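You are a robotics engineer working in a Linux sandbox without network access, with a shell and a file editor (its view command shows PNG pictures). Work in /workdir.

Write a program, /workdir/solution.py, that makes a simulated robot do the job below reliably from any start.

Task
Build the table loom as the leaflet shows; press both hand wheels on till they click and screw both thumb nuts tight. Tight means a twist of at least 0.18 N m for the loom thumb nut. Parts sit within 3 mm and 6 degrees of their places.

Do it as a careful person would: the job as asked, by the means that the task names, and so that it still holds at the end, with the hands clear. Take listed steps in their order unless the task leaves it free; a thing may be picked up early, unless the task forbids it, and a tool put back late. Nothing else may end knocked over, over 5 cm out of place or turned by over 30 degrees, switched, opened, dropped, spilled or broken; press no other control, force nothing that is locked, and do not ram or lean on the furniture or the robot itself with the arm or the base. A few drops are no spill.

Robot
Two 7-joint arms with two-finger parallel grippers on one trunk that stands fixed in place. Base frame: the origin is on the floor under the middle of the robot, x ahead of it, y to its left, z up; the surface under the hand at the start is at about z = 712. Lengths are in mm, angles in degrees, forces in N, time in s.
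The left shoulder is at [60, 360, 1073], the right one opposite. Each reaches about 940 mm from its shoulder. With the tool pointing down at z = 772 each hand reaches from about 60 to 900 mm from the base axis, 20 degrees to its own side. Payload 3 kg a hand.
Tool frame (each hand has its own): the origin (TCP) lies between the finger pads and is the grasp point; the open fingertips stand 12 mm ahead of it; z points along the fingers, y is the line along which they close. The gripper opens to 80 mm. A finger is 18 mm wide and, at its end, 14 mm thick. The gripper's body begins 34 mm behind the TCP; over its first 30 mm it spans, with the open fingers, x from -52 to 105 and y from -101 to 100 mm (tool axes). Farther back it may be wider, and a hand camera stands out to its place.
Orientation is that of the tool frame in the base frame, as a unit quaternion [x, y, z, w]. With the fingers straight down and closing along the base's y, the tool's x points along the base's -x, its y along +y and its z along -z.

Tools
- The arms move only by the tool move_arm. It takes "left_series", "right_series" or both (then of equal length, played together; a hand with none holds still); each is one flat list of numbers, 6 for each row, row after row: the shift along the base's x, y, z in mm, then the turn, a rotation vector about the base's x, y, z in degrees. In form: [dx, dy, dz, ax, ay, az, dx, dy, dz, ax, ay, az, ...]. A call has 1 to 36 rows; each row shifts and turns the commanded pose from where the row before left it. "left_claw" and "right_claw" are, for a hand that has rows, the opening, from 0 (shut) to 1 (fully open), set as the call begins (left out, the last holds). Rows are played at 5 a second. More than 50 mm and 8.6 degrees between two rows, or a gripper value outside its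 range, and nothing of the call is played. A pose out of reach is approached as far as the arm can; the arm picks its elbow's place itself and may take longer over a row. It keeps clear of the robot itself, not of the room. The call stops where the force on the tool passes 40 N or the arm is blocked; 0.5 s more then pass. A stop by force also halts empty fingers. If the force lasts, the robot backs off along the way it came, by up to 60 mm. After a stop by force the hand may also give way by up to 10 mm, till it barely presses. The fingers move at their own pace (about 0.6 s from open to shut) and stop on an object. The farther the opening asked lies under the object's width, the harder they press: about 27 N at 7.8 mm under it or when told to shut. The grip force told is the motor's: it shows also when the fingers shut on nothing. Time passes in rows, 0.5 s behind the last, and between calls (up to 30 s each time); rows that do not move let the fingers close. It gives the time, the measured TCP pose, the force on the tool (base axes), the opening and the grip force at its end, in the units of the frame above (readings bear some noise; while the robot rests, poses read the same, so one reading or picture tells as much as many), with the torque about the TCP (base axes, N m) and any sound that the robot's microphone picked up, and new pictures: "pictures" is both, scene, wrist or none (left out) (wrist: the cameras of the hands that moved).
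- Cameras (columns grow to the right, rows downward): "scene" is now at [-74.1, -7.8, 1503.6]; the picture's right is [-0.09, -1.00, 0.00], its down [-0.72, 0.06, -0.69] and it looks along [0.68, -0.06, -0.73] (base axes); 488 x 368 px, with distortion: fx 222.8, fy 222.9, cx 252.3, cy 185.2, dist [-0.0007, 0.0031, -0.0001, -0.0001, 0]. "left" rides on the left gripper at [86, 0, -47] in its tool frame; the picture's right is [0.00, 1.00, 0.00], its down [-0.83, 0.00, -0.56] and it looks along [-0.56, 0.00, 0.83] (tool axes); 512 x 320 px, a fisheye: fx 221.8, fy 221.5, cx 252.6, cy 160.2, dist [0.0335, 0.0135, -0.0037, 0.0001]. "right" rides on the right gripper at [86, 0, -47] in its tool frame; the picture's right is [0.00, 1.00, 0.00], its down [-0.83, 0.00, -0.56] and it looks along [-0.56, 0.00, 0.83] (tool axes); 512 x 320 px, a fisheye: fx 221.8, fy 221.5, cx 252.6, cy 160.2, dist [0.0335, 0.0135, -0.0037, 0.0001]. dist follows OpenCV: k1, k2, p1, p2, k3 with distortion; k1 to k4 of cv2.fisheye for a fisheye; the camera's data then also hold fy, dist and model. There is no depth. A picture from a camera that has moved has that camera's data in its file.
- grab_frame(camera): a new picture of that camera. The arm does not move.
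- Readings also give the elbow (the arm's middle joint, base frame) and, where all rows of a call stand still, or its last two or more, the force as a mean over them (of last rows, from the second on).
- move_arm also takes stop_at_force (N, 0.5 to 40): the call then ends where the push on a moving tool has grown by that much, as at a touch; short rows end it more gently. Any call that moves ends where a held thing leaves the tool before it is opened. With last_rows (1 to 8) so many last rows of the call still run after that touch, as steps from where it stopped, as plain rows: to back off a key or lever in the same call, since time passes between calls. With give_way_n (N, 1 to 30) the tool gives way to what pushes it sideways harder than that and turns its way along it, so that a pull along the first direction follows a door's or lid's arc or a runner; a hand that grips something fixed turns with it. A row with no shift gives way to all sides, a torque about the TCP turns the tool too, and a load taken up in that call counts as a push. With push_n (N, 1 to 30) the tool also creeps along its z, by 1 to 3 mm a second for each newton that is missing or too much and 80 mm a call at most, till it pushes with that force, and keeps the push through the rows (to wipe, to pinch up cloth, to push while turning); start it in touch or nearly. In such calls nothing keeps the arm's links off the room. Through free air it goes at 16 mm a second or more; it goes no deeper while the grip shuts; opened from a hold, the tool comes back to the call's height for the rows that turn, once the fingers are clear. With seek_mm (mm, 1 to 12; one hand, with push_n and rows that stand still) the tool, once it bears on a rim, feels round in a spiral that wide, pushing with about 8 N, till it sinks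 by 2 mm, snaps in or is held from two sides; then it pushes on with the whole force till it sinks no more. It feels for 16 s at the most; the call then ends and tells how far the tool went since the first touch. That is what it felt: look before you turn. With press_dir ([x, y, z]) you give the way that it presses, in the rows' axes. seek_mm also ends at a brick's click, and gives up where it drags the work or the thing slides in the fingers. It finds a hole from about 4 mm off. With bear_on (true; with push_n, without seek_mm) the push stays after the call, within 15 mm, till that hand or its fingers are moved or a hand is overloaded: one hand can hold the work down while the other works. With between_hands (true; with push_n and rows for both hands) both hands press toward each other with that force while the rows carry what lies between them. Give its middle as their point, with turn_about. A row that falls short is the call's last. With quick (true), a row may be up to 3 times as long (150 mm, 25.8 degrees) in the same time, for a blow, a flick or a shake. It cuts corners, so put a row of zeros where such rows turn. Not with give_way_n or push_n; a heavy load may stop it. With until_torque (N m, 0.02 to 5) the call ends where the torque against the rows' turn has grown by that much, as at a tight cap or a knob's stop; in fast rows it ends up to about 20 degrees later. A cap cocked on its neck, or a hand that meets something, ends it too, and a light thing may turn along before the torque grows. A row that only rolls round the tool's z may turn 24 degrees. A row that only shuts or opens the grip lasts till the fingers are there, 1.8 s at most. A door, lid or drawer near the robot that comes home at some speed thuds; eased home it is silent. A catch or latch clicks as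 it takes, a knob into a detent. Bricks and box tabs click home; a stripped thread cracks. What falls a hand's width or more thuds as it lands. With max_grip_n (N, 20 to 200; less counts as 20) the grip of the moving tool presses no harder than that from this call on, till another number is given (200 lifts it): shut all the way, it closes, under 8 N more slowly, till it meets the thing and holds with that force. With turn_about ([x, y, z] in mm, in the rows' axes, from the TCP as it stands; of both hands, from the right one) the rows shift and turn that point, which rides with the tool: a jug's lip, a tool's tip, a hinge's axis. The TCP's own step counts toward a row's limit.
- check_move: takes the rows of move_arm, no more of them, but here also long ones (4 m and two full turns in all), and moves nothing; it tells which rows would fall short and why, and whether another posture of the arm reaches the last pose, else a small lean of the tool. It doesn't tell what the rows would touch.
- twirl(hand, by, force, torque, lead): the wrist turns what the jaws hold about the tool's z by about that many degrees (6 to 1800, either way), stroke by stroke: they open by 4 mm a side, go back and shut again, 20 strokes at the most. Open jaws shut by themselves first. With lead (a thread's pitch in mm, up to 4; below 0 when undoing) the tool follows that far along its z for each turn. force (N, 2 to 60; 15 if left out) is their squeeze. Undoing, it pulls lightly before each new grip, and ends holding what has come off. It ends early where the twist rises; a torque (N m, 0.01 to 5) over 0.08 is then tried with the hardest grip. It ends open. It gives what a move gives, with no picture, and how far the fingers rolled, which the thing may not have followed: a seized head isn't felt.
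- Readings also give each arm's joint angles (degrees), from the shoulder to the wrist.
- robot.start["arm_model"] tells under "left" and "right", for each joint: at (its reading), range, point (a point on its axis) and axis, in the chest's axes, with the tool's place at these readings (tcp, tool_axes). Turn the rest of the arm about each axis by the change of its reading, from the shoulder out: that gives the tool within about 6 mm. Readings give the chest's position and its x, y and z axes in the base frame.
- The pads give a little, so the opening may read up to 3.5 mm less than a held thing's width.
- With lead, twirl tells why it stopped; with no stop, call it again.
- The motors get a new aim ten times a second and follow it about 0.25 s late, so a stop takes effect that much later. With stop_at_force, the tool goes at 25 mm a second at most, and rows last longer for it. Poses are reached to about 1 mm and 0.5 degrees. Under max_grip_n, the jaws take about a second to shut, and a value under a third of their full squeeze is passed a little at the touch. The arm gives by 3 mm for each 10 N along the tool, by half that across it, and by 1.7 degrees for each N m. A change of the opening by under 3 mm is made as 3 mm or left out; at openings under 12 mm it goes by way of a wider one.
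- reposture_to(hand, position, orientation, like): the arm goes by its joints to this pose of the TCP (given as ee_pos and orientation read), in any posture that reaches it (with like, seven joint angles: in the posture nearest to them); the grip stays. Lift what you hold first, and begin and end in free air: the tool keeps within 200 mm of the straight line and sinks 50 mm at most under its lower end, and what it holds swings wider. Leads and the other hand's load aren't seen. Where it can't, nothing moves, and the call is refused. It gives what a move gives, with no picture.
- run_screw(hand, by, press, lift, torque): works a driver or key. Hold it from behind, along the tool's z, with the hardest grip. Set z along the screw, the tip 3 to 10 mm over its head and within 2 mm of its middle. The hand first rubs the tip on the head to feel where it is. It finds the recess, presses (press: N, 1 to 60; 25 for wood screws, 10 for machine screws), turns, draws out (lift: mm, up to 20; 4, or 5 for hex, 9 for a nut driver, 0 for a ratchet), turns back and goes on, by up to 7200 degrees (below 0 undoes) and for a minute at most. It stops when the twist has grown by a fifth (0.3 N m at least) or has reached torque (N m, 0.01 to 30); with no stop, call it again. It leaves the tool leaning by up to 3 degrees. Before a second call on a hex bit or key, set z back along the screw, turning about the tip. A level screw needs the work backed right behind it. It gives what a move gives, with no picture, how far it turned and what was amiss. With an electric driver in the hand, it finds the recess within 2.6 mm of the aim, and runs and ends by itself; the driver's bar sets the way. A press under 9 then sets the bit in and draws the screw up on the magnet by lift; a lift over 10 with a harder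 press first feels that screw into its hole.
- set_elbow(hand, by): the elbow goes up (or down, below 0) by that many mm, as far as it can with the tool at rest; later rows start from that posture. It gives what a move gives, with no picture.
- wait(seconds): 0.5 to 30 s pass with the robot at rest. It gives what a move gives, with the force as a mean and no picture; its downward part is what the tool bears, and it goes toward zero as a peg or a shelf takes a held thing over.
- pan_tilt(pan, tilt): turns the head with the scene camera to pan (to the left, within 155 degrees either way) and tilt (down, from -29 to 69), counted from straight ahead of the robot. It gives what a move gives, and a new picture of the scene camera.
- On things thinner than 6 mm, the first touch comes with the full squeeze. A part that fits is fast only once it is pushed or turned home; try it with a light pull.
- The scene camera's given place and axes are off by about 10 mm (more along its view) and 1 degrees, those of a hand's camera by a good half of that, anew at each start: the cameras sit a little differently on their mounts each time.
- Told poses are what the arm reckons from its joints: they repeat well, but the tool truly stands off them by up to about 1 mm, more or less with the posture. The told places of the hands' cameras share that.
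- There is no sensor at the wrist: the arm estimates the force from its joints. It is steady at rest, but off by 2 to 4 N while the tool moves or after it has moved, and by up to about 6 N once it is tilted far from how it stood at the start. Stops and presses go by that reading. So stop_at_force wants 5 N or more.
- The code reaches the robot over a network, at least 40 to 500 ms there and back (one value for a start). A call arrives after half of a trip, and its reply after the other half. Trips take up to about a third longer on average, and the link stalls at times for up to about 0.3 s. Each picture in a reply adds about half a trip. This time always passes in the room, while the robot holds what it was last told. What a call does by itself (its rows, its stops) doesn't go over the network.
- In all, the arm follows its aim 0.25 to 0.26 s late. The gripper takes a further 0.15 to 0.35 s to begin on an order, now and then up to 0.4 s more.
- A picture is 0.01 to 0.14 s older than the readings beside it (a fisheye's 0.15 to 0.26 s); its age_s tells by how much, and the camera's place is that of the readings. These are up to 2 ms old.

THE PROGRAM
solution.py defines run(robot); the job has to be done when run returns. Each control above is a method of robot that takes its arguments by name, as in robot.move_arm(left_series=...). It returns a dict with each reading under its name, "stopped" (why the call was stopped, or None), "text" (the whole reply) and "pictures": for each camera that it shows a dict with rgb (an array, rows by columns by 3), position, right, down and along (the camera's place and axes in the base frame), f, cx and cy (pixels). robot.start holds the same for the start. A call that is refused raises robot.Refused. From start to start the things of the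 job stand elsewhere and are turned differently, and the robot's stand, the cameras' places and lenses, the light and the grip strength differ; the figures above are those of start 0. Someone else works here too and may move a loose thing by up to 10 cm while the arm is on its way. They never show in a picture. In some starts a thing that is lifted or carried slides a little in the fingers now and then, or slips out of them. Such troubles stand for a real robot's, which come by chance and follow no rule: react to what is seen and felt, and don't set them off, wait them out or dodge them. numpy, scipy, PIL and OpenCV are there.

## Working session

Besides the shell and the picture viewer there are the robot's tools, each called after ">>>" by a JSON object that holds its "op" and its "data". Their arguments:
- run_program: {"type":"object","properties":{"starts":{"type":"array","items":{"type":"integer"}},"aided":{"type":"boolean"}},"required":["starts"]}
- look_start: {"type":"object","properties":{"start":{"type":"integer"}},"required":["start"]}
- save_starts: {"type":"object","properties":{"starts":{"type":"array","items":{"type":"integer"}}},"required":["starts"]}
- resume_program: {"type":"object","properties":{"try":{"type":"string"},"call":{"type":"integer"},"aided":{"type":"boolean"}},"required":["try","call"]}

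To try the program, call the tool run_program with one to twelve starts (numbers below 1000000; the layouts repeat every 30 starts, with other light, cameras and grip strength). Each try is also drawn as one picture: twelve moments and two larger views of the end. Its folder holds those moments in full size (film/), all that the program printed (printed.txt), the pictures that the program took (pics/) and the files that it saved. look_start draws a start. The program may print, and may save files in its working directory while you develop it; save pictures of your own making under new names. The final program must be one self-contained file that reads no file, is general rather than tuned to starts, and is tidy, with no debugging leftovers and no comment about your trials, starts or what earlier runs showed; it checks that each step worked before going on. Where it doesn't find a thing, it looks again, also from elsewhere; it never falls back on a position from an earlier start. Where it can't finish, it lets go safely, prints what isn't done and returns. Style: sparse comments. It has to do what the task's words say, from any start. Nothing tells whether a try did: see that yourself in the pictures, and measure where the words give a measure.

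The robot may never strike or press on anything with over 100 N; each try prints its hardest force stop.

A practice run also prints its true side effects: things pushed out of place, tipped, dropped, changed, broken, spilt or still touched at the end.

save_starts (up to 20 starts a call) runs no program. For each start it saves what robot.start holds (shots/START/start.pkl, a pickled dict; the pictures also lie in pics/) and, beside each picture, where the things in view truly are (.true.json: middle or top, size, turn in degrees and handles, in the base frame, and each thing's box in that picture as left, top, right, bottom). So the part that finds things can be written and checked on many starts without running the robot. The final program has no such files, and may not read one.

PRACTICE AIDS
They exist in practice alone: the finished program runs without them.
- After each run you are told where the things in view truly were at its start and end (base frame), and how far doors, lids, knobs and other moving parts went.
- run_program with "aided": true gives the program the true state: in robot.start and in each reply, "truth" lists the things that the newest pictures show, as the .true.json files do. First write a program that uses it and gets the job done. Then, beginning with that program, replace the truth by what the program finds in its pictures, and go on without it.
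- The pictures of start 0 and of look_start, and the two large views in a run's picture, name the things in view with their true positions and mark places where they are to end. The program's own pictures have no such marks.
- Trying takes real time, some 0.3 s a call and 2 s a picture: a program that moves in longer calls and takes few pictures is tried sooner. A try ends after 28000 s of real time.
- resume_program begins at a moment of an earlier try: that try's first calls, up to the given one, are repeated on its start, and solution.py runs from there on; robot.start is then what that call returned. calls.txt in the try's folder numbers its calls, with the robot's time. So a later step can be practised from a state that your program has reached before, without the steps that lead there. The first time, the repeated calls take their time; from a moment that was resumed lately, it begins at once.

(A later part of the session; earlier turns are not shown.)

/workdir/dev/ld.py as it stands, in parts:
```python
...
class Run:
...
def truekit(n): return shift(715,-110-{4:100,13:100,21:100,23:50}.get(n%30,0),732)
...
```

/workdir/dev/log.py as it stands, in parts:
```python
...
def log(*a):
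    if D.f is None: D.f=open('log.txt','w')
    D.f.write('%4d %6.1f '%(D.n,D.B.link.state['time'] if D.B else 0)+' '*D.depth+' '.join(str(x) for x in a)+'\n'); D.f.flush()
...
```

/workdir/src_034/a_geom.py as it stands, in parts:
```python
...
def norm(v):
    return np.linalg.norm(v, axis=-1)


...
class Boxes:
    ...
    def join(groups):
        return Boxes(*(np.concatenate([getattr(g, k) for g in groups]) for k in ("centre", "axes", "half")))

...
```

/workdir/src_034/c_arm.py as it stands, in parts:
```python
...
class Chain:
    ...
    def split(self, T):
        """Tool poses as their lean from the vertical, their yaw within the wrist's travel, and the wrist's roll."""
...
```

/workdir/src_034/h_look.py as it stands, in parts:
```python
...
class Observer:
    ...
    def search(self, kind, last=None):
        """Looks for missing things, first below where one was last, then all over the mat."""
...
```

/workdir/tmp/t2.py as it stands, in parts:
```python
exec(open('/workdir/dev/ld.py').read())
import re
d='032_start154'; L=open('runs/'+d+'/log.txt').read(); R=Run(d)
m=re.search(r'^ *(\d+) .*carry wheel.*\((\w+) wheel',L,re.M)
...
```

```bash
cd /workdir && cat > tmp/t.py <<'E'
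exec(open('/workdir/dev/ld.py').read())
import re
for d in sorted(glob.glob('runs/02[47]_*')+glob.glob('runs/03[24]_*')):
    L=open(d+'/log.txt').read(); R=Run(d[5:]); N=sorted(R.S)
    ev={int(m[1]):m[2] for m in re.finditer(r'^ *(\d+) +\S+ (tighten \w+|===== .*?) (nut|cpu)',L,re.M)}
    n0=min([n for n,e in ev.items() if 'wheel' in e],default=9999); last=None; out=[]
    for k in N:
        if k<n0: continue
        for t in R.S[k]['truth']:
            if 'key' in t['name']:
                c=(np.array(t['centre'])-truekit(R.start)[:3,3]).astype(int).tolist()
                if (abs(c[2]-51)>2 or t['tilt']>6) and not any(norm(np.subtract(c,o[1]))<10 for o in out): out.append((ev[max(n for n in ev if n<k)],c,t['tilt']))
    if out: print(d[5:],out[:3])
E
python3 tmp/t.py; awk '$1>=528 && $1<=540' runs/034_start175/log.txt | cut -c1-130;  awk '$1>=545 && $1<=590' runs/034_start194/log.txt | cut -c1-160
```

```text
024_start64 [('tighten far', [61, -96, 56], 22)]
024_start65 [('===== far left key', [-60, 96, 56], 19)]
024_start66 [('tighten far', [62, -103, 55], 16)]
024_start69 [('tighten far', [62, 104, 55], 17)]
024_start71 [('tighten near', [22, 70, 13], 180), ('tighten near', [-107, 58, -1], 90)]
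024_start74 [('tighten far', [62, 98, 55], 18)]
024_start75 [('tighten near', [-58, 103, 56], 22)]
027_start120 [('===== yellow heddle', [69, -100, 51], 7), ('===== yellow heddle', [69, 101, 51], 7), ('===== bar', [-65, -99, 51], 7)]
027_start123 [('tighten near', [61, -84, 56], 2), ('tighten near', [-62, 119, 48], 130), ('tighten near', [127, 214, -11], 90)]
027_start127 [('tighten far', [122, 71, -8], 84)]
027_start130 [('tighten far', [-109, -66, -5], 90), ('tighten far', [-63, -100, 52], 25), ('tighten far', [-526, 1362, -723], 90)]
027_start134 [('===== right wheel', [69, 100, 51], 7), ('===== right wheel', [68, -100, 51], 7), ('tighten far', [40, 180, 1], 90)]
027_start135 [('tighten far', [-40, 82, 49], 144), ('tighten far', [68, -94, 51], 81), ('===== near', [4, -202, -5], 90)]
032_start150 [('===== left wheel', [68, -101, 51], 8)]
032_start153 [('===== far', [62, 103, 56], 20)]
032_start154 [('===== right wheel', [61, -98, 55], 17)]
032_start174 [('tighten far', [61, -103, 56], 21), ('===== far right key', [61, -101, 92], 17), ('===== far right key', [-174, 4, 23], 1)]
034_start177 [('tighten near', [61, -103, 59], 71)]
034_start189 [('tighten far', [62, -102, 55], 17)]
034_start194 [('===== far', [62, 104, 56], 20)]
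 528  997.4   . move_arm r [777.4 -110.2 861.3] F [0.7 -1.4 0.8] T -0.09 w 23.5 
 529  998.5   . move_arm r [777.5 -110.3 861.2] F [1.5 -0.8 1.3] T -0.12 w 23.5 
 530  999.6   . move_arm r [777.4 -110.3 861.2] F [0.9 -2.2 1.6] T -0.1 w 23.5 
 531 1000.7   . move_arm r [777.5 -110.2 861.2] F [0.8 -0.3 -0.2] T 0.06 w 23.5 
 532 1001.8   . move_arm r [777.6 -110.2 861.1] F [0.3 -1.5 -1.2] T 0.23 w 23.5 
 533 1003.1   . move_arm r [777.6 -110.2 861.2] F [0.2 -1.3 -1.2] T 0.27 w 34.5 
 534 1004.1   . move_arm r [777.6 -110.2 861.6] F [0.4 -1.1 -0.8] T 0.19 w 34.5 
 535 1005.6   . move_arm r [777.6 -110.5 861.5] F [0.1 -2.2 -0.8] T 0.21 w 23.5 
 536 1006.7   . move_arm r [777.6 -110.8 861.6] F [1.6 -1.9 1.7] T 0.19 w 23.5 
 537 1007.8   . move_arm r [777.6 -110.8 861.6] F [1.5 -1.6 -0.3] T 0.0 w 23.5 
 538 1008.9   . move_arm r [777.7 -110.8 861.5] F [0.6 -1.3 0.1] T -0.19 w 23.5 
 539 1010.0   . move_arm r [777.9 -110.9 861.5] F [0.1 -3.0 1.9] T 0.02 w 23.5 
 540 1011.0   . move_arm r [777.9 -110.8 861.5] F [0.0 -1.9 -0.3] T 0.1 w 23.5 
 546 1136.4   kit [718.0 -109.0 732.0] yaw -0.05 by [0.3 0.4 -0.3]
 546 1136.4   gauge nut v546 marks 1.63 1.57 1.63 [-0.3 0.1 -0.2 -0.0 0.1 -0.0]   TRUE err[0.7 0.8 0.1] yaw 179.6/87 tilt 0.0/1
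 548 1140.9    . move_arm r [777.8 -109.4 868.1] F [-1.2 0.3 1.2] T 0.09 w 23.3 stopped in row 6 (right hand): touch
 548 1140.9   lower -> True miss[0.6 0.5 0.2 -0.0 0.0 0.1]
 551 1145.0  kit [718.2 -108.8 732.0] yaw 0.07 by [0.2 0.2 -0.1]
 551 1145.0   track nut (v551) mark 1.66 [0.2 0.3 0.0 -0.3 1.2 -0.0] TRUE err[1.2 0.5 0.5] yaw 0.0/87 tilt 1.2/0
 551 1145.0   track nut (v551) mark 1.68 [0.4 0.4 -0.3 -0.3 1.7 -0.5] TRUE err[1.5 0.6 0.2] yaw 179.6/87 tilt 1.6/0
 551 1145.0  shows_seated -> True
 551 1145.0 ===== far nut cpu 71
 551 1145.0 tighten far nut
 553 1148.3  kit [717.9 -108.7 732.0] yaw 0.16 by [-0.4 0.1 0.0]
 553 1148.3  track nut (v553) mark 1.70 [0.4 0.4 -0.2 -0.4 0.2 -0.0] TRUE err[1.1 0.8 0.4] yaw 0.2/87 tilt 0.4/0
 555 1154.4  . move_arm r [777.9 -106.9 860.6] F [-1.1 0.3 1.0] T 0.0 w 38.4 
 555 1154.4  screw right far nut [778.1 -108.2 860.6]
 556 1155.6   . move_arm r [777.9 -107.0 860.4] F [-1.0 0.3 1.0] T 0.0 w 38.4 
 557 1157.9   . move_arm r [777.8 -107.7 860.5] F [-0.9 0.7 1.6] T 0.09 w 23.8 
 558 1163.4   . move_arm r [778.1 -109.3 860.8] F [-0.1 -4.2 3.8] T 0.19 w 23.8 
 559 1165.8   . move_arm r [778.2 -109.4 860.7] F [-0.3 0.1 1.9] T 0.0 w 33.8 
 560 1171.6   . move_arm r [778.2 -107.0 860.6] F [-0.9 0.6 2.2] T 0.15 w 33.8 
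 561 1173.5   . move_arm r [777.9 -107.9 860.6] F [-0.5 -2.3 2.8] T 0.1 w 23.8 
 562 1179.1   . move_arm r [778.0 -109.2 860.7] F [-0.5 -2.8 1.4] T 0.13 w 23.8 
 563 1181.2   . move_arm r [778.3 -109.1 860.7] F [-0.5 0.1 1.6] T -0.05 w 33.8 
 564 1186.9   . move_arm r [777.8 -107.1 859.7] F [0.2 0.2 0.9] T 0.26 w 33.8 
 565 1188.9   . move_arm r [778.0 -107.9 860.1] F [0.1 -2.5 1.5] T -0.06 w 23.8 
 566 1195.9   . move_arm r [778.4 -109.1 860.4] F [-1.1 -2.6 4.0] T 0.38 w 23.8 
 567 1198.3   . move_arm r [778.4 -109.1 860.4] F [-0.6 1.5 2.8] T 0.22 w 33.8 
 568 1204.1   . move_arm r [777.8 -107.4 860.1] F [0.1 1.5 0.9] T 0.03 w 33.8 
 569 1206.3   . move_arm r [778.3 -108.1 860.2] F [-0.6 -1.4 1.6] T 0.03 w 23.8 
 570 1211.8   . move_arm r [778.3 -108.6 860.3] F [-2.1 -4.9 3.1] T 0.09 w 23.8 
 571 1213.8   . move_arm r [778.1 -107.6 860.3] F [-1.6 0.7 1.0] T -0.07 w 33.8 
 572 1219.5   . move_arm r [778.2 -107.4 860.6] F [-1.5 0.6 1.6] T 0.24 w 33.8 
 573 1221.6   . move_arm r [778.1 -108.0 860.6] F [-1.0 1.2 1.7] T 0.0 w 23.7 
 574 1227.4   . move_arm r [778.4 -109.2 860.6] F [-2.0 -3.7 0.7] T 0.15 w 23.7 
 575 1229.2   watch claw w 33.7 F [-0.4 0.7 1.1] rod[-2, -62, 42] t90
 575 1229.2   . move_arm r [778.3 -109.1 860.5] F [-0.4 0.7 1.1] T 0.11 w 33.7 
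 576 1234.9   . move_arm r [778.2 -107.1 860.2] F [0.2 0.9 0.9] T 0.07 w 33.7 
 577 1236.8   . move_arm r [778.2 -108.6 860.4] F [-0.5 -3.1 1.6] T -0.08 w 23.7 
 578 1244.4   . move_arm r [778.4 -108.6 860.2] F [-2.4 -3.3 2.8] T -0.06 w 23.7 
 579 1246.0   watch claw w 33.7 F [-1.5 0.3 2.1] key[59, 101, 51] t0
 579 1246.0   . move_arm r [778.2 -107.8 860.6] F [-1.5 0.3 2.1] T 0.21 w 33.7 
 580 1251.6   . move_arm r [777.9 -107.3 860.0] F [-0.7 0.0 1.3] T 0.15 w 33.7 
 581 1253.6   . move_arm r [777.9 -108.0 860.2] F [-0.4 0.4 1.3] T 0.09 w 23.7 
 582 1259.0   . move_arm r [778.3 -108.5 860.7] F [-1.7 -2.8 1.7] T 0.09 w 23.7 
 583 1260.6   . move_arm r [778.7 -107.4 860.7] F [-0.8 0.9 2.7] T 0.09 w 33.7 
 584 1266.3   . move_arm r [778.5 -107.3 860.7] F [0.5 -0.7 2.4] T 0.07 w 33.7 
 585 1268.3   . move_arm r [778.4 -107.9 860.4] F [0.7 -0.5 1.4] T 0.15 w 23.7 
 586 1273.7   . move_arm r [778.3 -108.7 860.2] F [-1.4 -3.0 1.7] T 0.28 w 23.7 
 587 1275.2   . move_arm r [778.1 -106.9 860.7] F [-0.6 0.2 1.8] T -0.05 w 33.7 
 587 1275.2  screw -> True
 590 1278.8  kit [718.1 -108.6 732.4] yaw 0.17 by [0.2 0.2 0.4]
 590 1278.8   track nut (v590) mark 1.58 [1.1 -0.4 0.8 0.6 0.9 0.0] TRUE err[2.0 -0.8 -0.2] yaw 0.2/82 tilt 1.0/0
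 590 1278.8   track nut (v590) mark 1.61 [0.1 0.1 1.9 1.2 1.7 0.7] TRUE err[1.1 -0.3 0.9] yaw 0.9/82 tilt 2.0/0
 590 1278.8  shows_seated -> True
 590 1278.8 turned 1419
 590 1278.8 ===== near nut cpu 72
 590 1278.8 carry nut[-104.3 -347.4 -7.5] (near nut)
 590 1278.8  inspect nut[-104.3 -347.4 -7.5]
```

```bash
cd /workdir && cat > tmp/t.py <<'E'
import glob,re,numpy as np
M=[];Fl=[]
for f in sorted(glob.glob('runs/03[24]_*/log.txt')):
    L=open(f).read().split('\n'); on=False; out=[]; sc=False; prev=None
    for i,l in enumerate(L):
        if ' review' in l: on=True
        if ' turned ' in l: on=False
        if on and 'shows_seated' in l: out.append('/'.join(re.search(r'mark (\S+)',x)[1] for x in L[i-2:i])+'!'*('False' in l))
        if ' screw ' in l: sc='->' not in l; prev=None; cur=[]
        m=re.search(r'move_arm . \[(.*?)\] F \[(.*?)\] T (\S+) w (\S+)',l)
        if sc and m:
            v=(np.array(m[1].split(),float),np.array(m[2].split(),float),float(m[3]),float(m[4]))
            if prev and prev[3]<26 and v[3]>30 and 'screw ->' not in L[i+1]: Fl.append((np.linalg.norm(v[0]-prev[0]),np.linalg.norm(v[1]-prev[1]),prev[2]-v[2],int(f[-11:-8])))
            prev=v
    print(f[5:-8],*out)
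Fl=np.array(Fl)
for a,b in ((0,.15),(.15,.3),(.3,.5),(.5,.8),(.8,1.2),(1.2,5)):
    x=Fl[(Fl[:,0]>=a)&(Fl[:,0]<b),2]; print(a,b,len(x),x.mean().round(3),x.std().round(3),x.max().round(2))
print(Fl[np.abs(Fl[:,2])>.15].round(2).tolist())
E
python3 tmp/t.py
```

```text
032_start150
032_start153 1.24/1.28 1.23/1.35 1.48/1.56 1.83/1.83
032_start154 1.21/1.26 1.19/1.27 1.36/1.44 1.71/1.75
032_start157 1.32/1.46! 1.24/1.23 1.40/1.41 1.67/1.71 1.85/1.89
032_start160 1.35/1.53! 1.33/1.35 1.69/1.70 1.44/1.50 1.44/1.45
032_start165 1.47/1.62! 1.41/1.41 1.62/1.62 1.58/1.72 1.59/1.64
032_start169 1.38/1.40 1.21/1.27 1.43/1.50 1.75/1.75
032_start170 1.20/1.26 1.31/1.36 1.38/1.43 1.81/1.84
032_start171 1.32/1.33 1.51/1.53 1.60/1.61 1.91/1.92
032_start172 1.19/1.20 1.34/1.39 1.38/1.45 1.89/1.89
032_start173 1.47/1.65! 1.18/1.21 1.42/1.43 1.21/1.27 1.32/1.34
032_start174 1.30/1.45 1.21/1.19 0.84/1.07! 0.60/0.97! 0.64/0.87! 1.41/1.41
034_start175 1.50/1.52 1.31/1.34 1.63/1.67 1.74/1.75
034_start176 1.28/1.28 1.20/1.25 1.51/1.56 1.71/1.73
034_start177 1.36/1.55 1.23/1.29 0.88/0.98 1.83/1.83
034_start178 1.26/1.27 1.15/1.25 1.35/1.41 1.73/1.72
034_start179 1.38/1.57! 1.33/1.34 1.30/1.35 1.74/1.75 1.91/1.90
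034_start181 1.39/1.41 1.18/1.24 1.34/1.40 1.71/1.76
034_start182 1.35/1.39 1.09/1.22! 1.17/1.16 1.43/1.41 1.79/1.80
034_start185
034_start186 1.15/1.21 1.09/1.17 1.33/1.40 1.66/1.60
034_start188 1.34/1.39 1.19/1.27 1.43/1.50 1.69/1.69
034_start189 1.50/1.53 1.30/1.39 1.46/1.50 1.56/1.58
034_start194 1.31/1.43 1.23/1.28 1.41/1.48 1.84/1.87
0 0.15 177 -0.002 0.063 0.22
0.15 0.3 33 0.009 0.085 0.19
0.3 0.5 58 0.016 0.077 0.24
0.5 0.8 96 -0.006 0.078 0.21
0.8 1.2 90 -0.008 0.085 0.16
1.2 5 80 -0.004 0.081 0.18
[[0.0, 1.0, -0.19, 157.0], [1.81, 0.97, 0.17, 157.0], [0.1, 2.38, 0.17, 157.0], [0.41, 1.89, 0.18, 160.0], [0.75, 2.7, 0.16, 160.0], [0.62, 3.64, 0.21, 160.0], [1.12, 2.03, -0.22, 165.0], [1.08, 1.8, -0.24, 165.0], [1.25, 2.6, 0.18, 170.0], [0.46, 4.09, 0.17, 170.0], [0.1, 1.66, 0.21, 171.0], [0.0, 0.97, 0.22, 171.0], [0.57, 5.07, -0.22, 172.0], [0.54, 0.95, -0.18, 174.0], [0.83, 0.72, -0.29, 175.0], [0.99, 1.62, -0.18, 175.0], [1.0, 2.73, -0.18, 177.0], [1.39, 2.97, -0.27, 177.0], [1.22, 2.42, -0.25, 177.0], [0.33, 3.55, -0.15, 177.0], [0.78, 1.14, 0.18, 177.0], [0.14, 1.97, -0.21, 177.0], [0.1, 0.68, 0.22, 177.0], [0.51, 0.32, -0.17, 181.0], [0.0, 0.57, -0.28, 182.0], [0.51, 3.34, 0.16, 186.0], [0.1, 0.54, 0.21, 186.0], [1.22, 2.4, 0.17, 186.0], [0.2, 5.34, 0.18, 186.0], [0.17, 4.71, 0.19, 194.0], [0.32, 2.91, 0.18, 194.0], [0.0, 4.3, 0.16, 194.0], [1.02, 6.0, 0.16, 194.0], [0.92, 3.78, -0.27, 194.0], [0.41, 0.46, 0.24, 194.0], [0.22, 0.81, -0.18, 194.0], [0.0, 1.19, 0.19, 194.0]]
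```

```bash
cd /workdir && wc src/*.py && cat src/i_build.py
```

```text
  231  1084  8372 src/a_geom.py
   81   626  4202 src/b_parts.py
  192  1036  8529 src/c_arm.py
  134   849  6529 src/d_view.py
  159  1151  8890 src/e_fit.py
  169  1281  9371 src/f_find.py
  292  2377 17697 src/g_plan.py
  242  1416 12304 src/h_look.py
  417  2588 21577 src/i_build.py
 1917 12408 97471 total

# ---------------------------------------------------------------- building

TWIST, PITCH, STROKE, FREE_TURNING = 0.24, 1.0, 180, 1900
RIB_SPACING, BETWEEN_RIBS = 60, 24.0
# For long parts that go into a closed slot: their lower corner, the slot's depth, the first dip and the tilt for it.
HOOKS = {"side": ((80, 0, -10), 10, 5.5, 3.5), "shuttle": ((37, 0, -8), 5, 2.75, 5.0),
         **dict.fromkeys(HEDDLES, ((52.4, 0, 0), 81.3, 4.5, 4.0))}
PATIENCE = 20


def least_mark(thing):
    """Wooden parts stand out less against the wooden loom."""
    return GLIMPSED if "wood" in COLOURS.get(thing.kind, ("wood",)) else 0.8


class Builder(Observer):
    def descend(self, arm, goal):
        """Lowers the open hand by feel; gives whether the way was free."""
        for pace in (5, 3, 3):
            if not arm.feel(goal, pace) or arm.pose[2, 3] < goal[2, 3] + 2.5:
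                return True
            arm.go(shift(0, 0, 2) @ arm.aim)
        return False

    def seize(self, arm, goal, least, most):
        """Goes down and shuts the fingers; comes back unless they meet something of a width in that range."""
        start, opening = arm.aim, arm.width
        if self.descend(arm, goal) and least < arm.grip(0) < most:
            return True
        self.scene.failures.append((arm, goal))
        arm.grip(opening)
        arm.go(start, pace=15)
        return False

    def grasp(self, thing, move):
        """Looks at the thing from just above it, and takes it."""
        arm, scene = move.arm, self.scene
        tips = apply(thing.pose @ move.reach, box(9, move.opening / 2 + 14, (12,)))[:, 2].min()
        above = shift(0, 0, max(35, apply(thing.pose, thing.shape.corners)[:, 2].max() + 16 - tips))
        self.travel(arm, above @ thing.pose @ move.reach, move.opening)
        view = self.look(arm, thing.middle)
        seen, mark = track([view], thing, scene.screens(thing), (1.5, 1.5, 0.4, 0.7, 0.7, 50 / thing.shape.radius))
        thing.sure = False
        if mark < SEEN or norm(seen.middle - thing.middle) > 4:
            raise Trouble(f"the {thing.kind} is not as last seen")
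        thing.pose = seen.pose
        self.glide(arm, above @ thing.pose @ move.reach)
        if not self.seize(arm, thing.pose @ move.reach, move.width - 3, move.opening - 4):
            raise Trouble(f"no grip on the {thing.kind}")
        reach = inv(thing.pose) @ arm.pose
        thing.origin, arm.load, arm.gripped, arm.slid = thing.pose, thing, arm.width, arm.width > move.width + 2.5
        arm.hold = arm.first_hold = reach if arm.slid else squared(reach, move.hold)

    def lift(self, arm, by):
        stuck = arm.feel(shift(by) @ arm.aim, 5, 25)
        self.check_load(arm)
        if stuck:
            raise Trouble(f"the {arm.load.kind} is stuck")

    def gauge(self, arm, near):
        """Looks how the load sits between the fingers; gives whether it has stayed as it was."""
        view, thing, hold = self.look(arm, near), arm.load, arm.first_hold
        down = arm.pose @ turn(Y, np.degrees(np.arctan2(-arm.pose[2, 0], -arm.pose[2, 2])))
        # It has stayed put, sunk under its weight, or been pushed about; the wilder guess has to fit clearly better.
        held, sway = thing.at(arm.pose @ inv(hold)), 0.2 if thing.kind in HEDDLES else 1.5
        tries = [track([view], thing.at(shift(0, 0, -sunk) @ held.pose), self.scene.screens(), spread, 800, down)
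                 for sunk, spread in ((0, (1, .4, .7, .4, sway, .4)), (4, (1, .4, 4, .4, sway, .4)), (0, (4, .4, 4, .4, 9, .4)))]
        trusts = 1, 0.94 * (tries[1][0].middle[2] < held.middle[2]), 0.72
        k = np.argmax([mark * trust for (_, mark), trust in zip(tries, trusts)])
        seen, mark = tries[k]
        if mark > GLIMPSED:
            arm.hold = inv(seen.pose) @ arm.pose
            arm.first_hold = arm.hold if k else hold
        moved = norm(apply(inv(arm.first_hold), thing.shape.corners) - apply(inv(hold), thing.shape.corners)).max()
        doubtful = k == 2 and thing.kind not in LOOSE or thing.kind in TALL and (moved > 5 or mark < least_mark(thing))
        arm.slid |= abs(arm.width - arm.gripped) > 2.5 or doubtful and thing.handled < 3
        return not arm.slid and moved < 4

    def jiggle(self, arm):
        """Rubs the load round on what it has met, so that it may drop in."""
        turns = np.arange(1, 17) * np.pi / 4
        here = shift(0, 0, -2) @ arm.aim
        arm.play([shift(min(a / 4, 2) * np.array([np.cos(a), np.sin(a), 0])) @ here @ turn(Z, 0.5 * np.sin(1.5 * a))
                  for a in turns] + [here, arm.aim])

    def hook(self, arm, goal, end):
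        """Dips one end of the load into its slot, draws it up to the slot's end and levels it."""
        corner, depth, dip, tilt = HOOKS[arm.load.kind]
        corner = shift(np.multiply(corner, (end, 1, 1)))
        over, dipped, drawn, level = (
            goal @ shift(end * along, 0, height) @ corner @ turn(Y, end * deg) @ inv(corner) @ arm.hold
            for along, height, deg in ((-3, depth + 4, tilt), (-3, depth - dip, tilt), (1.1, depth - dip, tilt),
                                       (1.1, depth - dip, 0)))
        return arm.feel(over) or arm.feel(dipped, 2) or arm.feel(drawn, 1) or arm.feel(level, 1.5)

    def lower(self, arm, goal, entry, exact):
        """Leads the load to its goal by feel; gives whether it got there."""
        way, short, wheel = -unit(entry), np.inf, abs(entry[2]) < 1
        may_jiggle = exact and arm.load.kind == "key"
        for _ in range(6):
            touched = arm.feel(shift((3 if wheel else 6) * way) @ goal @ arm.hold, 3)
            self.check_load(arm)
            before, short = short, step(arm.pose, goal @ arm.hold)[:3] @ way
            # A wheel that misses its stub first pushes the beam ahead of it, so it has to get beyond its goal.
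            if not touched or short < (-1.5 if wheel else 0.5):
                return True
            if short > before - 0.7 or wheel and short < 6:
                if not (may_jiggle and min(5, 0.2 * norm(entry)) <= short < 12):
                    return not wheel and short < min(5, 0.2 * norm(entry))
                self.jiggle(arm)
                may_jiggle = False
            elif short > 6 and (arm.load.kind in HEDDLES or not self.gauge(arm, goal[:3, 3])):
                break
        return False

    def fits(self, arm, goal):
        """Whether the load is still held well enough for its seat."""
        pose = self.scene.kit @ goal @ arm.hold
        return not arm.slid and clearance(HAND, [pose], self.scene.obstacles(), arm.width)[0] > -1.5

    def put(self, arm, goal, entry, exact=True):
        """Brings the load into a pose in the kit's frame, against the direction of `entry`; gives whether it got there."""
        scene, kind = self.scene, arm.load.kind
        before, near = shift(entry) @ goal, apply(scene.kit, goal[:3, 3])
        self.travel(arm, shift(0, 0, 20) @ scene.kit @ before @ arm.hold)
        self.gauge(arm, near)
        asides = [0 * Y, 0 * Y] + [s * axis for axis in (np.cross(Y, unit(entry)), Y) for s in (-1.8, 1.8)]
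        for aside, end in zip(asides, itertools.cycle((1, -1))):
            for _ in range(3):
                if exact and not self.fits(arm, goal):
                    return False
                self.glide(arm, scene.kit @ before @ arm.hold, pace=10, rest=1)
                steady = self.gauge(arm, near)
                if norm(step(arm.aim, scene.kit @ before @ arm.hold)) < 2 and (steady or not exact):
                    break
            self.glide(arm, scene.kit @ shift(aside) @ before @ arm.hold)
            start, aim = arm.aim, scene.kit @ shift(aside) @ goal
            caught = exact and kind in HOOKS and self.hook(arm, aim, end) and kind in HEDDLES
            if not caught and self.lower(arm, aim, scene.kit[:3, :3] @ entry, exact):
                return True
            arm.feel(start, 5, 25)
            # A heddle that has caught turns between the fingers, which its end-on view does not show.
            arm.slid |= kind in HEDDLES
            self.askew |= exact
        return False

    def let_go(self, arm, way):
        thing, arm.load = arm.load, None
        thing.pose, thing.handled, thing.sure = arm.pose @ inv(arm.hold), thing.handled + 1, not arm.slid
        arm.grip(arm.width + RELEASE)
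        arm.go(shift(32 * way) @ arm.aim, pace=10, rest=1)

    def set_down(self, arm, goal):
        """Puts the load on the mat or back into its holder, if need be on whatever it meets there."""
        thing = arm.load
        barely_lifted = norm(step(arm.pose, self.scene.kit @ goal @ arm.hold)) < 10
        if barely_lifted or not self.put(arm, goal, (15 if thing.kind in LOOSE else 25) * Z, exact=False):
            arm.slid = True
            self.descend(arm, shift(0, 0, -40) @ arm.aim)
        self.let_go(arm, Z)
        thing.pose = self.scene.kit @ goal

    def shows_seated(self, seat, views):
        """Whether the views show the seat's part in its place, and where they show it."""
        thing, others = seat.part, self.scene.screens(seat.part)
        frame, play = shift(thing.middle) @ turn(rotvec(self.scene.kit)), np.array([1 + 2 * (thing.kind == "wheel"), 0.7, 0.7])
        (_, mark), (seen, rival) = (track(views, thing, others, k * np.r_[play, np.full(3, 30 / thing.shape.radius)], 800, frame)
                                    for k in (1, 4))
        miss = step(thing.pose, seen.pose)
        close = rival < mark + 0.12 or norm(miss[:3] / play) < 3 and norm(miss[3:]) < 4
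        return mark > least_mark(thing) and close, seen.pose

    def check_seat(self, seat, views):
        """Makes sure that the seat's part is in its place, from more sides if in doubt."""
        thing = seat.part
        thing.pose = min((self.scene.kit @ seat.pose @ T for T in seat.turns), key=lambda T: norm(step(T, thing.pose)))
        for k in range(3):
            if k == len(views):
                views.append(self.look_at(thing, views, thing.shape.radius + np.array([100, 130, 170])))
            seated, pose = self.shows_seated(seat, views)
            if seated:
                return
        seat.done = False
        if not seat.fast:
            seat.part, thing.pose, thing.sure = None, pose, False
        raise Trouble(f"the {thing.kind} does not sit right")

    def carry(self, thing, seats, aside=False):
        if not thing.sure:
            self.inspect(thing)
        move = self.scene.plan(thing, seats, aside)
        thing.setbacks += 1
        if not move:
            thing.sure = False
            self.slide_heddles(thing)
            raise Trouble(f"no way to take the {thing.kind}")
        arm, seat = move.arm, move.seat
        self.grasp(thing, move)
        self.lift(arm, 25 * Z)
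        thing.setbacks, clicks = 0, self.link.clicks
        if arm.slid or not seat:
            return self.set_down(arm, self.scene.resting_place(arm) if arm.slid else move.goal)
        if not self.put(arm, move.goal, seat.entry):
            arm.slid = True
            raise Trouble(f"the {thing.kind} does not go in")
        self.let_go(arm, unit(self.scene.kit[:3, :3] @ seat.entry))
        view = self.look(arm, thing.middle)
        seat.part, seat.clicks = thing, clicks
        self.confirm(seat, view)

    def confirm(self, seat, *views):
        self.check_seat(seat, list(views))
        seat.done = seat.kind not in ("wheel", "nut")

    def spare(self, kind):
        seated = [s.part for s in self.scene.seats]
        return [t for t in self.scene.parts if t.kind == kind and t not in seated]

    def free_seats(self, kind):
        return [s for s in self.scene.seats if s.kind == kind and not s.part]

    def clear_way(self):
        """Sets aside the loose things that the rising loom would shut in."""
        scene = self.scene
        for thing in [t for kind in LOOSE for t in self.spare(kind) if not t.handled and t.setbacks < 4]:
            x, y, _ = apply(inv(scene.kit), thing.middle)
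            if x > -150 and abs(y) < 230:
                if not thing.sure:
                    self.inspect(thing)
                seats = self.free_seats(thing.kind)
                if x > 0 and scene.pickups(thing)[0].min() > 5:
                    self.slide_heddles(thing)
                if scene.pickups(thing, seats[0])[0].min() > scene.pickups(thing)[0].min() + 1.5:
                    self.carry(thing, seats, aside=True)

    def slide_heddles(self, thing):
        """Draws the heddles forward into the next holder, if that opens the way to the thing."""
        scene = self.scene
        goals = {t: shift(-58, y, MAT_Z) @ turn(Z, yaw)
                 for kind, y, yaw in (("blue heddle", 225, 0), ("yellow heddle", 167.5, 3)) for t in self.spare(kind)}
        rests = [t.pose for t in goals]
        for t, goal in goals.items():
            t.pose = scene.kit @ goal
        cost, lanes = scene.pickups(thing)[0].min(), [t.boxes for t in goals]
        for t, pose in zip(goals, rests):
            t.pose = pose
        blockers = [t for kind in LOOSE for t in self.spare(kind) if any(t.boxes.gaps(lane).min() < 6 for lane in lanes)]
        if cost >= scene.pickups(thing)[0].min() - 1 or any(np.isinf(scene.pickups(t)[0].min()) for t in blockers):
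            return
        for t in blockers:
            self.carry(t, self.free_seats(t.kind), aside=True)
        for t, goal in goals.items():
            if norm(step(t.pose, scene.kit @ goal)) > 8:
                self.slide(t, goal)

    def slide(self, heddle, goal):
        scene = self.scene
        holds = np.array([tool((42, 0, 83), yaw, lean) for yaw in (0, 180) for lean in SLIGHT])
        cost = sum(scene.strain(pose @ holds, 25.0, scene.obstacles(heddle)) for pose in (heddle.pose, scene.kit @ goal))
        k, j = np.unravel_index(cost.argmin(), cost.shape)
        if np.isfinite(cost[k, j]):
            arm = self.arms[k]
            self.grasp(heddle, Move(cost[k, j], arm, holds[j], holds[j], 9.4, 25.0, goal, None))
            arm.feel(scene.kit @ goal @ arm.hold)
            self.check_load(arm)
            self.let_go(arm, Z)

    def straighten(self):
        """Sets the sides upright in their slots by shutting the fingers on their studs."""
        scene, self.askew = self.scene, False
        for seat in [s for s in scene.seats[:2] if s.part and self.free_seats("bar")]:
            poses = np.array([tool((seat.pose[0, 3], 0, 118), yaw, lean) for yaw in (90, -90) for lean in SLIGHT])
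            cost = scene.strain(scene.kit @ poses, 70.0, scene.obstacles(seat.part))
            k, j = np.unravel_index(cost.argmin(), cost.shape)
            if np.isfinite(cost[k, j]):
                arm = self.arms[k]
                self.travel(arm, shift(0, 0, 35) @ scene.kit @ poses[j], 70)
                self.look(arm, apply(scene.kit, poses[j, :3, 3]))
                if self.seize(arm, scene.kit @ poses[j], 3, 9):
                    arm.grip(30)
                    arm.go(shift(0, 0, 35) @ arm.aim, pace=15)

    def press(self, seat):
        """Pushes a wheel along its stub till it clicks, while the other hand holds the loom."""
        scene, clicks = self.scene, seat.clicks
        for holder, hold, presser, touch in scene.press_postures(seat.part)[:1]:
            way = scene.kit[:3, 0]
            self.travel(holder, shift(0, 0, 60) @ hold, 60)
            if not self.seize(holder, hold, 9, 15):
                raise Trouble("no hold on the loom")
            try:
                holder.go(shift(0, 0, -4) @ hold, pace=1)
                self.travel(presser, shift(-22 * way) @ touch, 0, alone=False)
                presser.go(shift(-5 * way) @ touch, pace=6)
                rest = presser.force
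                for depth in np.arange(-3.5, 24, 1.5):
                    stopped = presser.go(shift(depth * way) @ touch)
                    beyond = step(touch, presser.pose)[:3] @ way
                    if stopped or self.link.clicks > clicks or (rest - presser.force) @ way > 33 or beyond > 12:
                        break
                presser.go(shift(-22 * way) @ touch, pace=5)
            finally:
                holder.go(hold, pace=1)
                holder.grip(30)
                holder.go(shift(0, 0, 60) @ hold, pace=15)
            attempt(self.travel, presser, presser.home, None, False)
            scene.failures += [(presser, touch)] * (self.link.clicks == clicks)
        if self.link.clicks == clicks:
            self.check_seat(seat, [])
            raise Trouble("the wheel does not click")
        seat.pose[0, 3], seat.done, seat.fast, self.askew = WHEEL_HOME, True, True, not self.free_seats("wheel")

    def screw(self, arm, seat, start):
        """Turns a nut stroke by stroke, at the end in small steps, until it bears the twist."""
        deg, torques = 0, []
        for _ in range(20):
            arm.go(start @ turn(Z, deg))
            torques.append(arm.torque)
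            free = seat.turned < FREE_TURNING
            width = arm.grip(0, max_grip_n=20 if free else 36)
            if not 20 < width < 28:
                return
            seat.fast, seat.turned = True, seat.turned - deg
            for deg in [*range(deg + 12, STROKE, 12)] * (not free) + [STROKE]:
                stopped = arm.go(start @ shift(0, 0, PITCH * deg / 360) @ turn(Z, deg), until_torque=0.5)
                torques.append(arm.torque)
                width, slipped = min(width, arm.width), arm.width > width + 0.55
                if stopped or slipped or arm.torque - np.median(torques[-12:]) > TWIST + 0.04:
                    break
            # The reading wanders while the arm moves, but its fall at letting go is true.
            # To ride up a rib, the pads have to pass a peak of well over the twist.
            arm.grip(34)
            seat.turned, seat.done = seat.turned + deg, torques[-1] - arm.torque > (TWIST / 2 if slipped else TWIST)
            if seat.done:
                return
            # The next grip comes just past the middle between two ribs: short of it, it would jerk the nut loose.
            deg = (deg + (3 if width < BETWEEN_RIBS + 0.3 * free else 18)) % RIB_SPACING

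    def tighten(self, seat):
        scene, nut = self.scene, seat.part
        poses = np.array([tool((*seat.pose[:2, 3], NUT_HOME + 10), yaw) for yaw in range(180, -180, -15)])
        cost = scene.strain(scene.kit @ poses, 38.0, scene.obstacles(nut))
        cost += [np.abs(arm.chain.split(scene.kit @ poses)[2] + 45) / 30 for arm in self.arms]
        cost = np.max([np.roll(cost, -k, 1) for k in range(STROKE // 15 + 1)], 0)
        k, j = np.unravel_index(cost.argmin(), cost.shape)
        arm = self.arms[k]
        self.travel(arm, shift(0, 0, 30) @ scene.kit @ poses[j] @ turn(Z, STROKE / 2), 38)
        seen, mark = track([self.look(arm, nut.middle)], nut, scene.screens(nut), (1.5, 1.5, 1.5, 1, 1, 0))
        if mark > SEEN:
            start = shift((seen.middle - nut.middle) * (1, 1, 0)) @ scene.kit @ poses[j]
            arm.go(shift(0, 0, 20) @ start, pace=10)
            if self.descend(arm, start):
                self.screw(arm, seat, start)
            arm.grip(38, max_grip_n=200)
            arm.go(shift(0, 0, 35) @ arm.aim, pace=10, rest=1)
        seat.pose[2, 3] = NUT_HOME if seat.done else max(NUT_HOME, NUT_START - PITCH * seat.turned / 360)
        self.check_seat(seat, [self.look(arm, nut.middle)])
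        if not seat.done:
            raise Trouble("the nut does not get tight")
        if all(s.done for s in scene.seats if s.kind == "nut"):
            self.review()

    def review(self):
        """Makes sure that no key has been shaken out."""
        for seat in self.scene.seats:
            if seat.kind == "key":
                attempt(self.confirm, seat)

    def advance(self, seat):
        scene = self.scene
        while scene.lost:
            thing = scene.lost.pop()
            self.search(thing.kind, thing)
        if seat.turned > 4 * FREE_TURNING:
            raise Trouble("the nut spins freely")
        if seat.part:
            return {"wheel": self.press, "nut": self.tighten}.get(seat.kind, self.confirm)(seat)
        if seat.kind == "side":
            self.clear_way()
        if self.askew:
            self.straighten()
        if not self.spare(seat.kind):
            self.search(seat.kind)
        thing = min(self.spare(seat.kind), key=lambda t: (t.setbacks // 2, abs(apply(inv(scene.kit), t.middle)[1] - 290)))
        self.carry(thing, self.free_seats(seat.kind) if seat.kind == "key" else [seat])

    def free_hands(self):
        for arm in self.arms:
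            if arm.load:
                self.set_down(arm, self.scene.resting_place(arm))

    def withdraw(self):
        self.free_hands()
        for arm in self.arms:
            self.travel(arm, arm.home, alone=False)

    def undone(self):
        return [seat for seat in self.scene.seats if not seat.done]

    def build(self):
        if not (attempt(self.survey) or attempt(self.survey)):
            return
        fewest, idle = len(self.undone()), 0
        while self.undone() and idle < PATIENCE:
            if attempt(self.free_hands):
                attempt(self.advance, self.undone()[0])
            idle = 0 if len(self.undone()) < fewest else idle + 1
            fewest = min(fewest, len(self.undone()))
        any(attempt(self.withdraw) for _ in range(3))


def run(robot):
    builder = Builder(robot)
    builder.build()
    undone = ", ".join(map(str, builder.undone()))
    print(f"Not done: {undone}." if undone else "The loom is built.")
```

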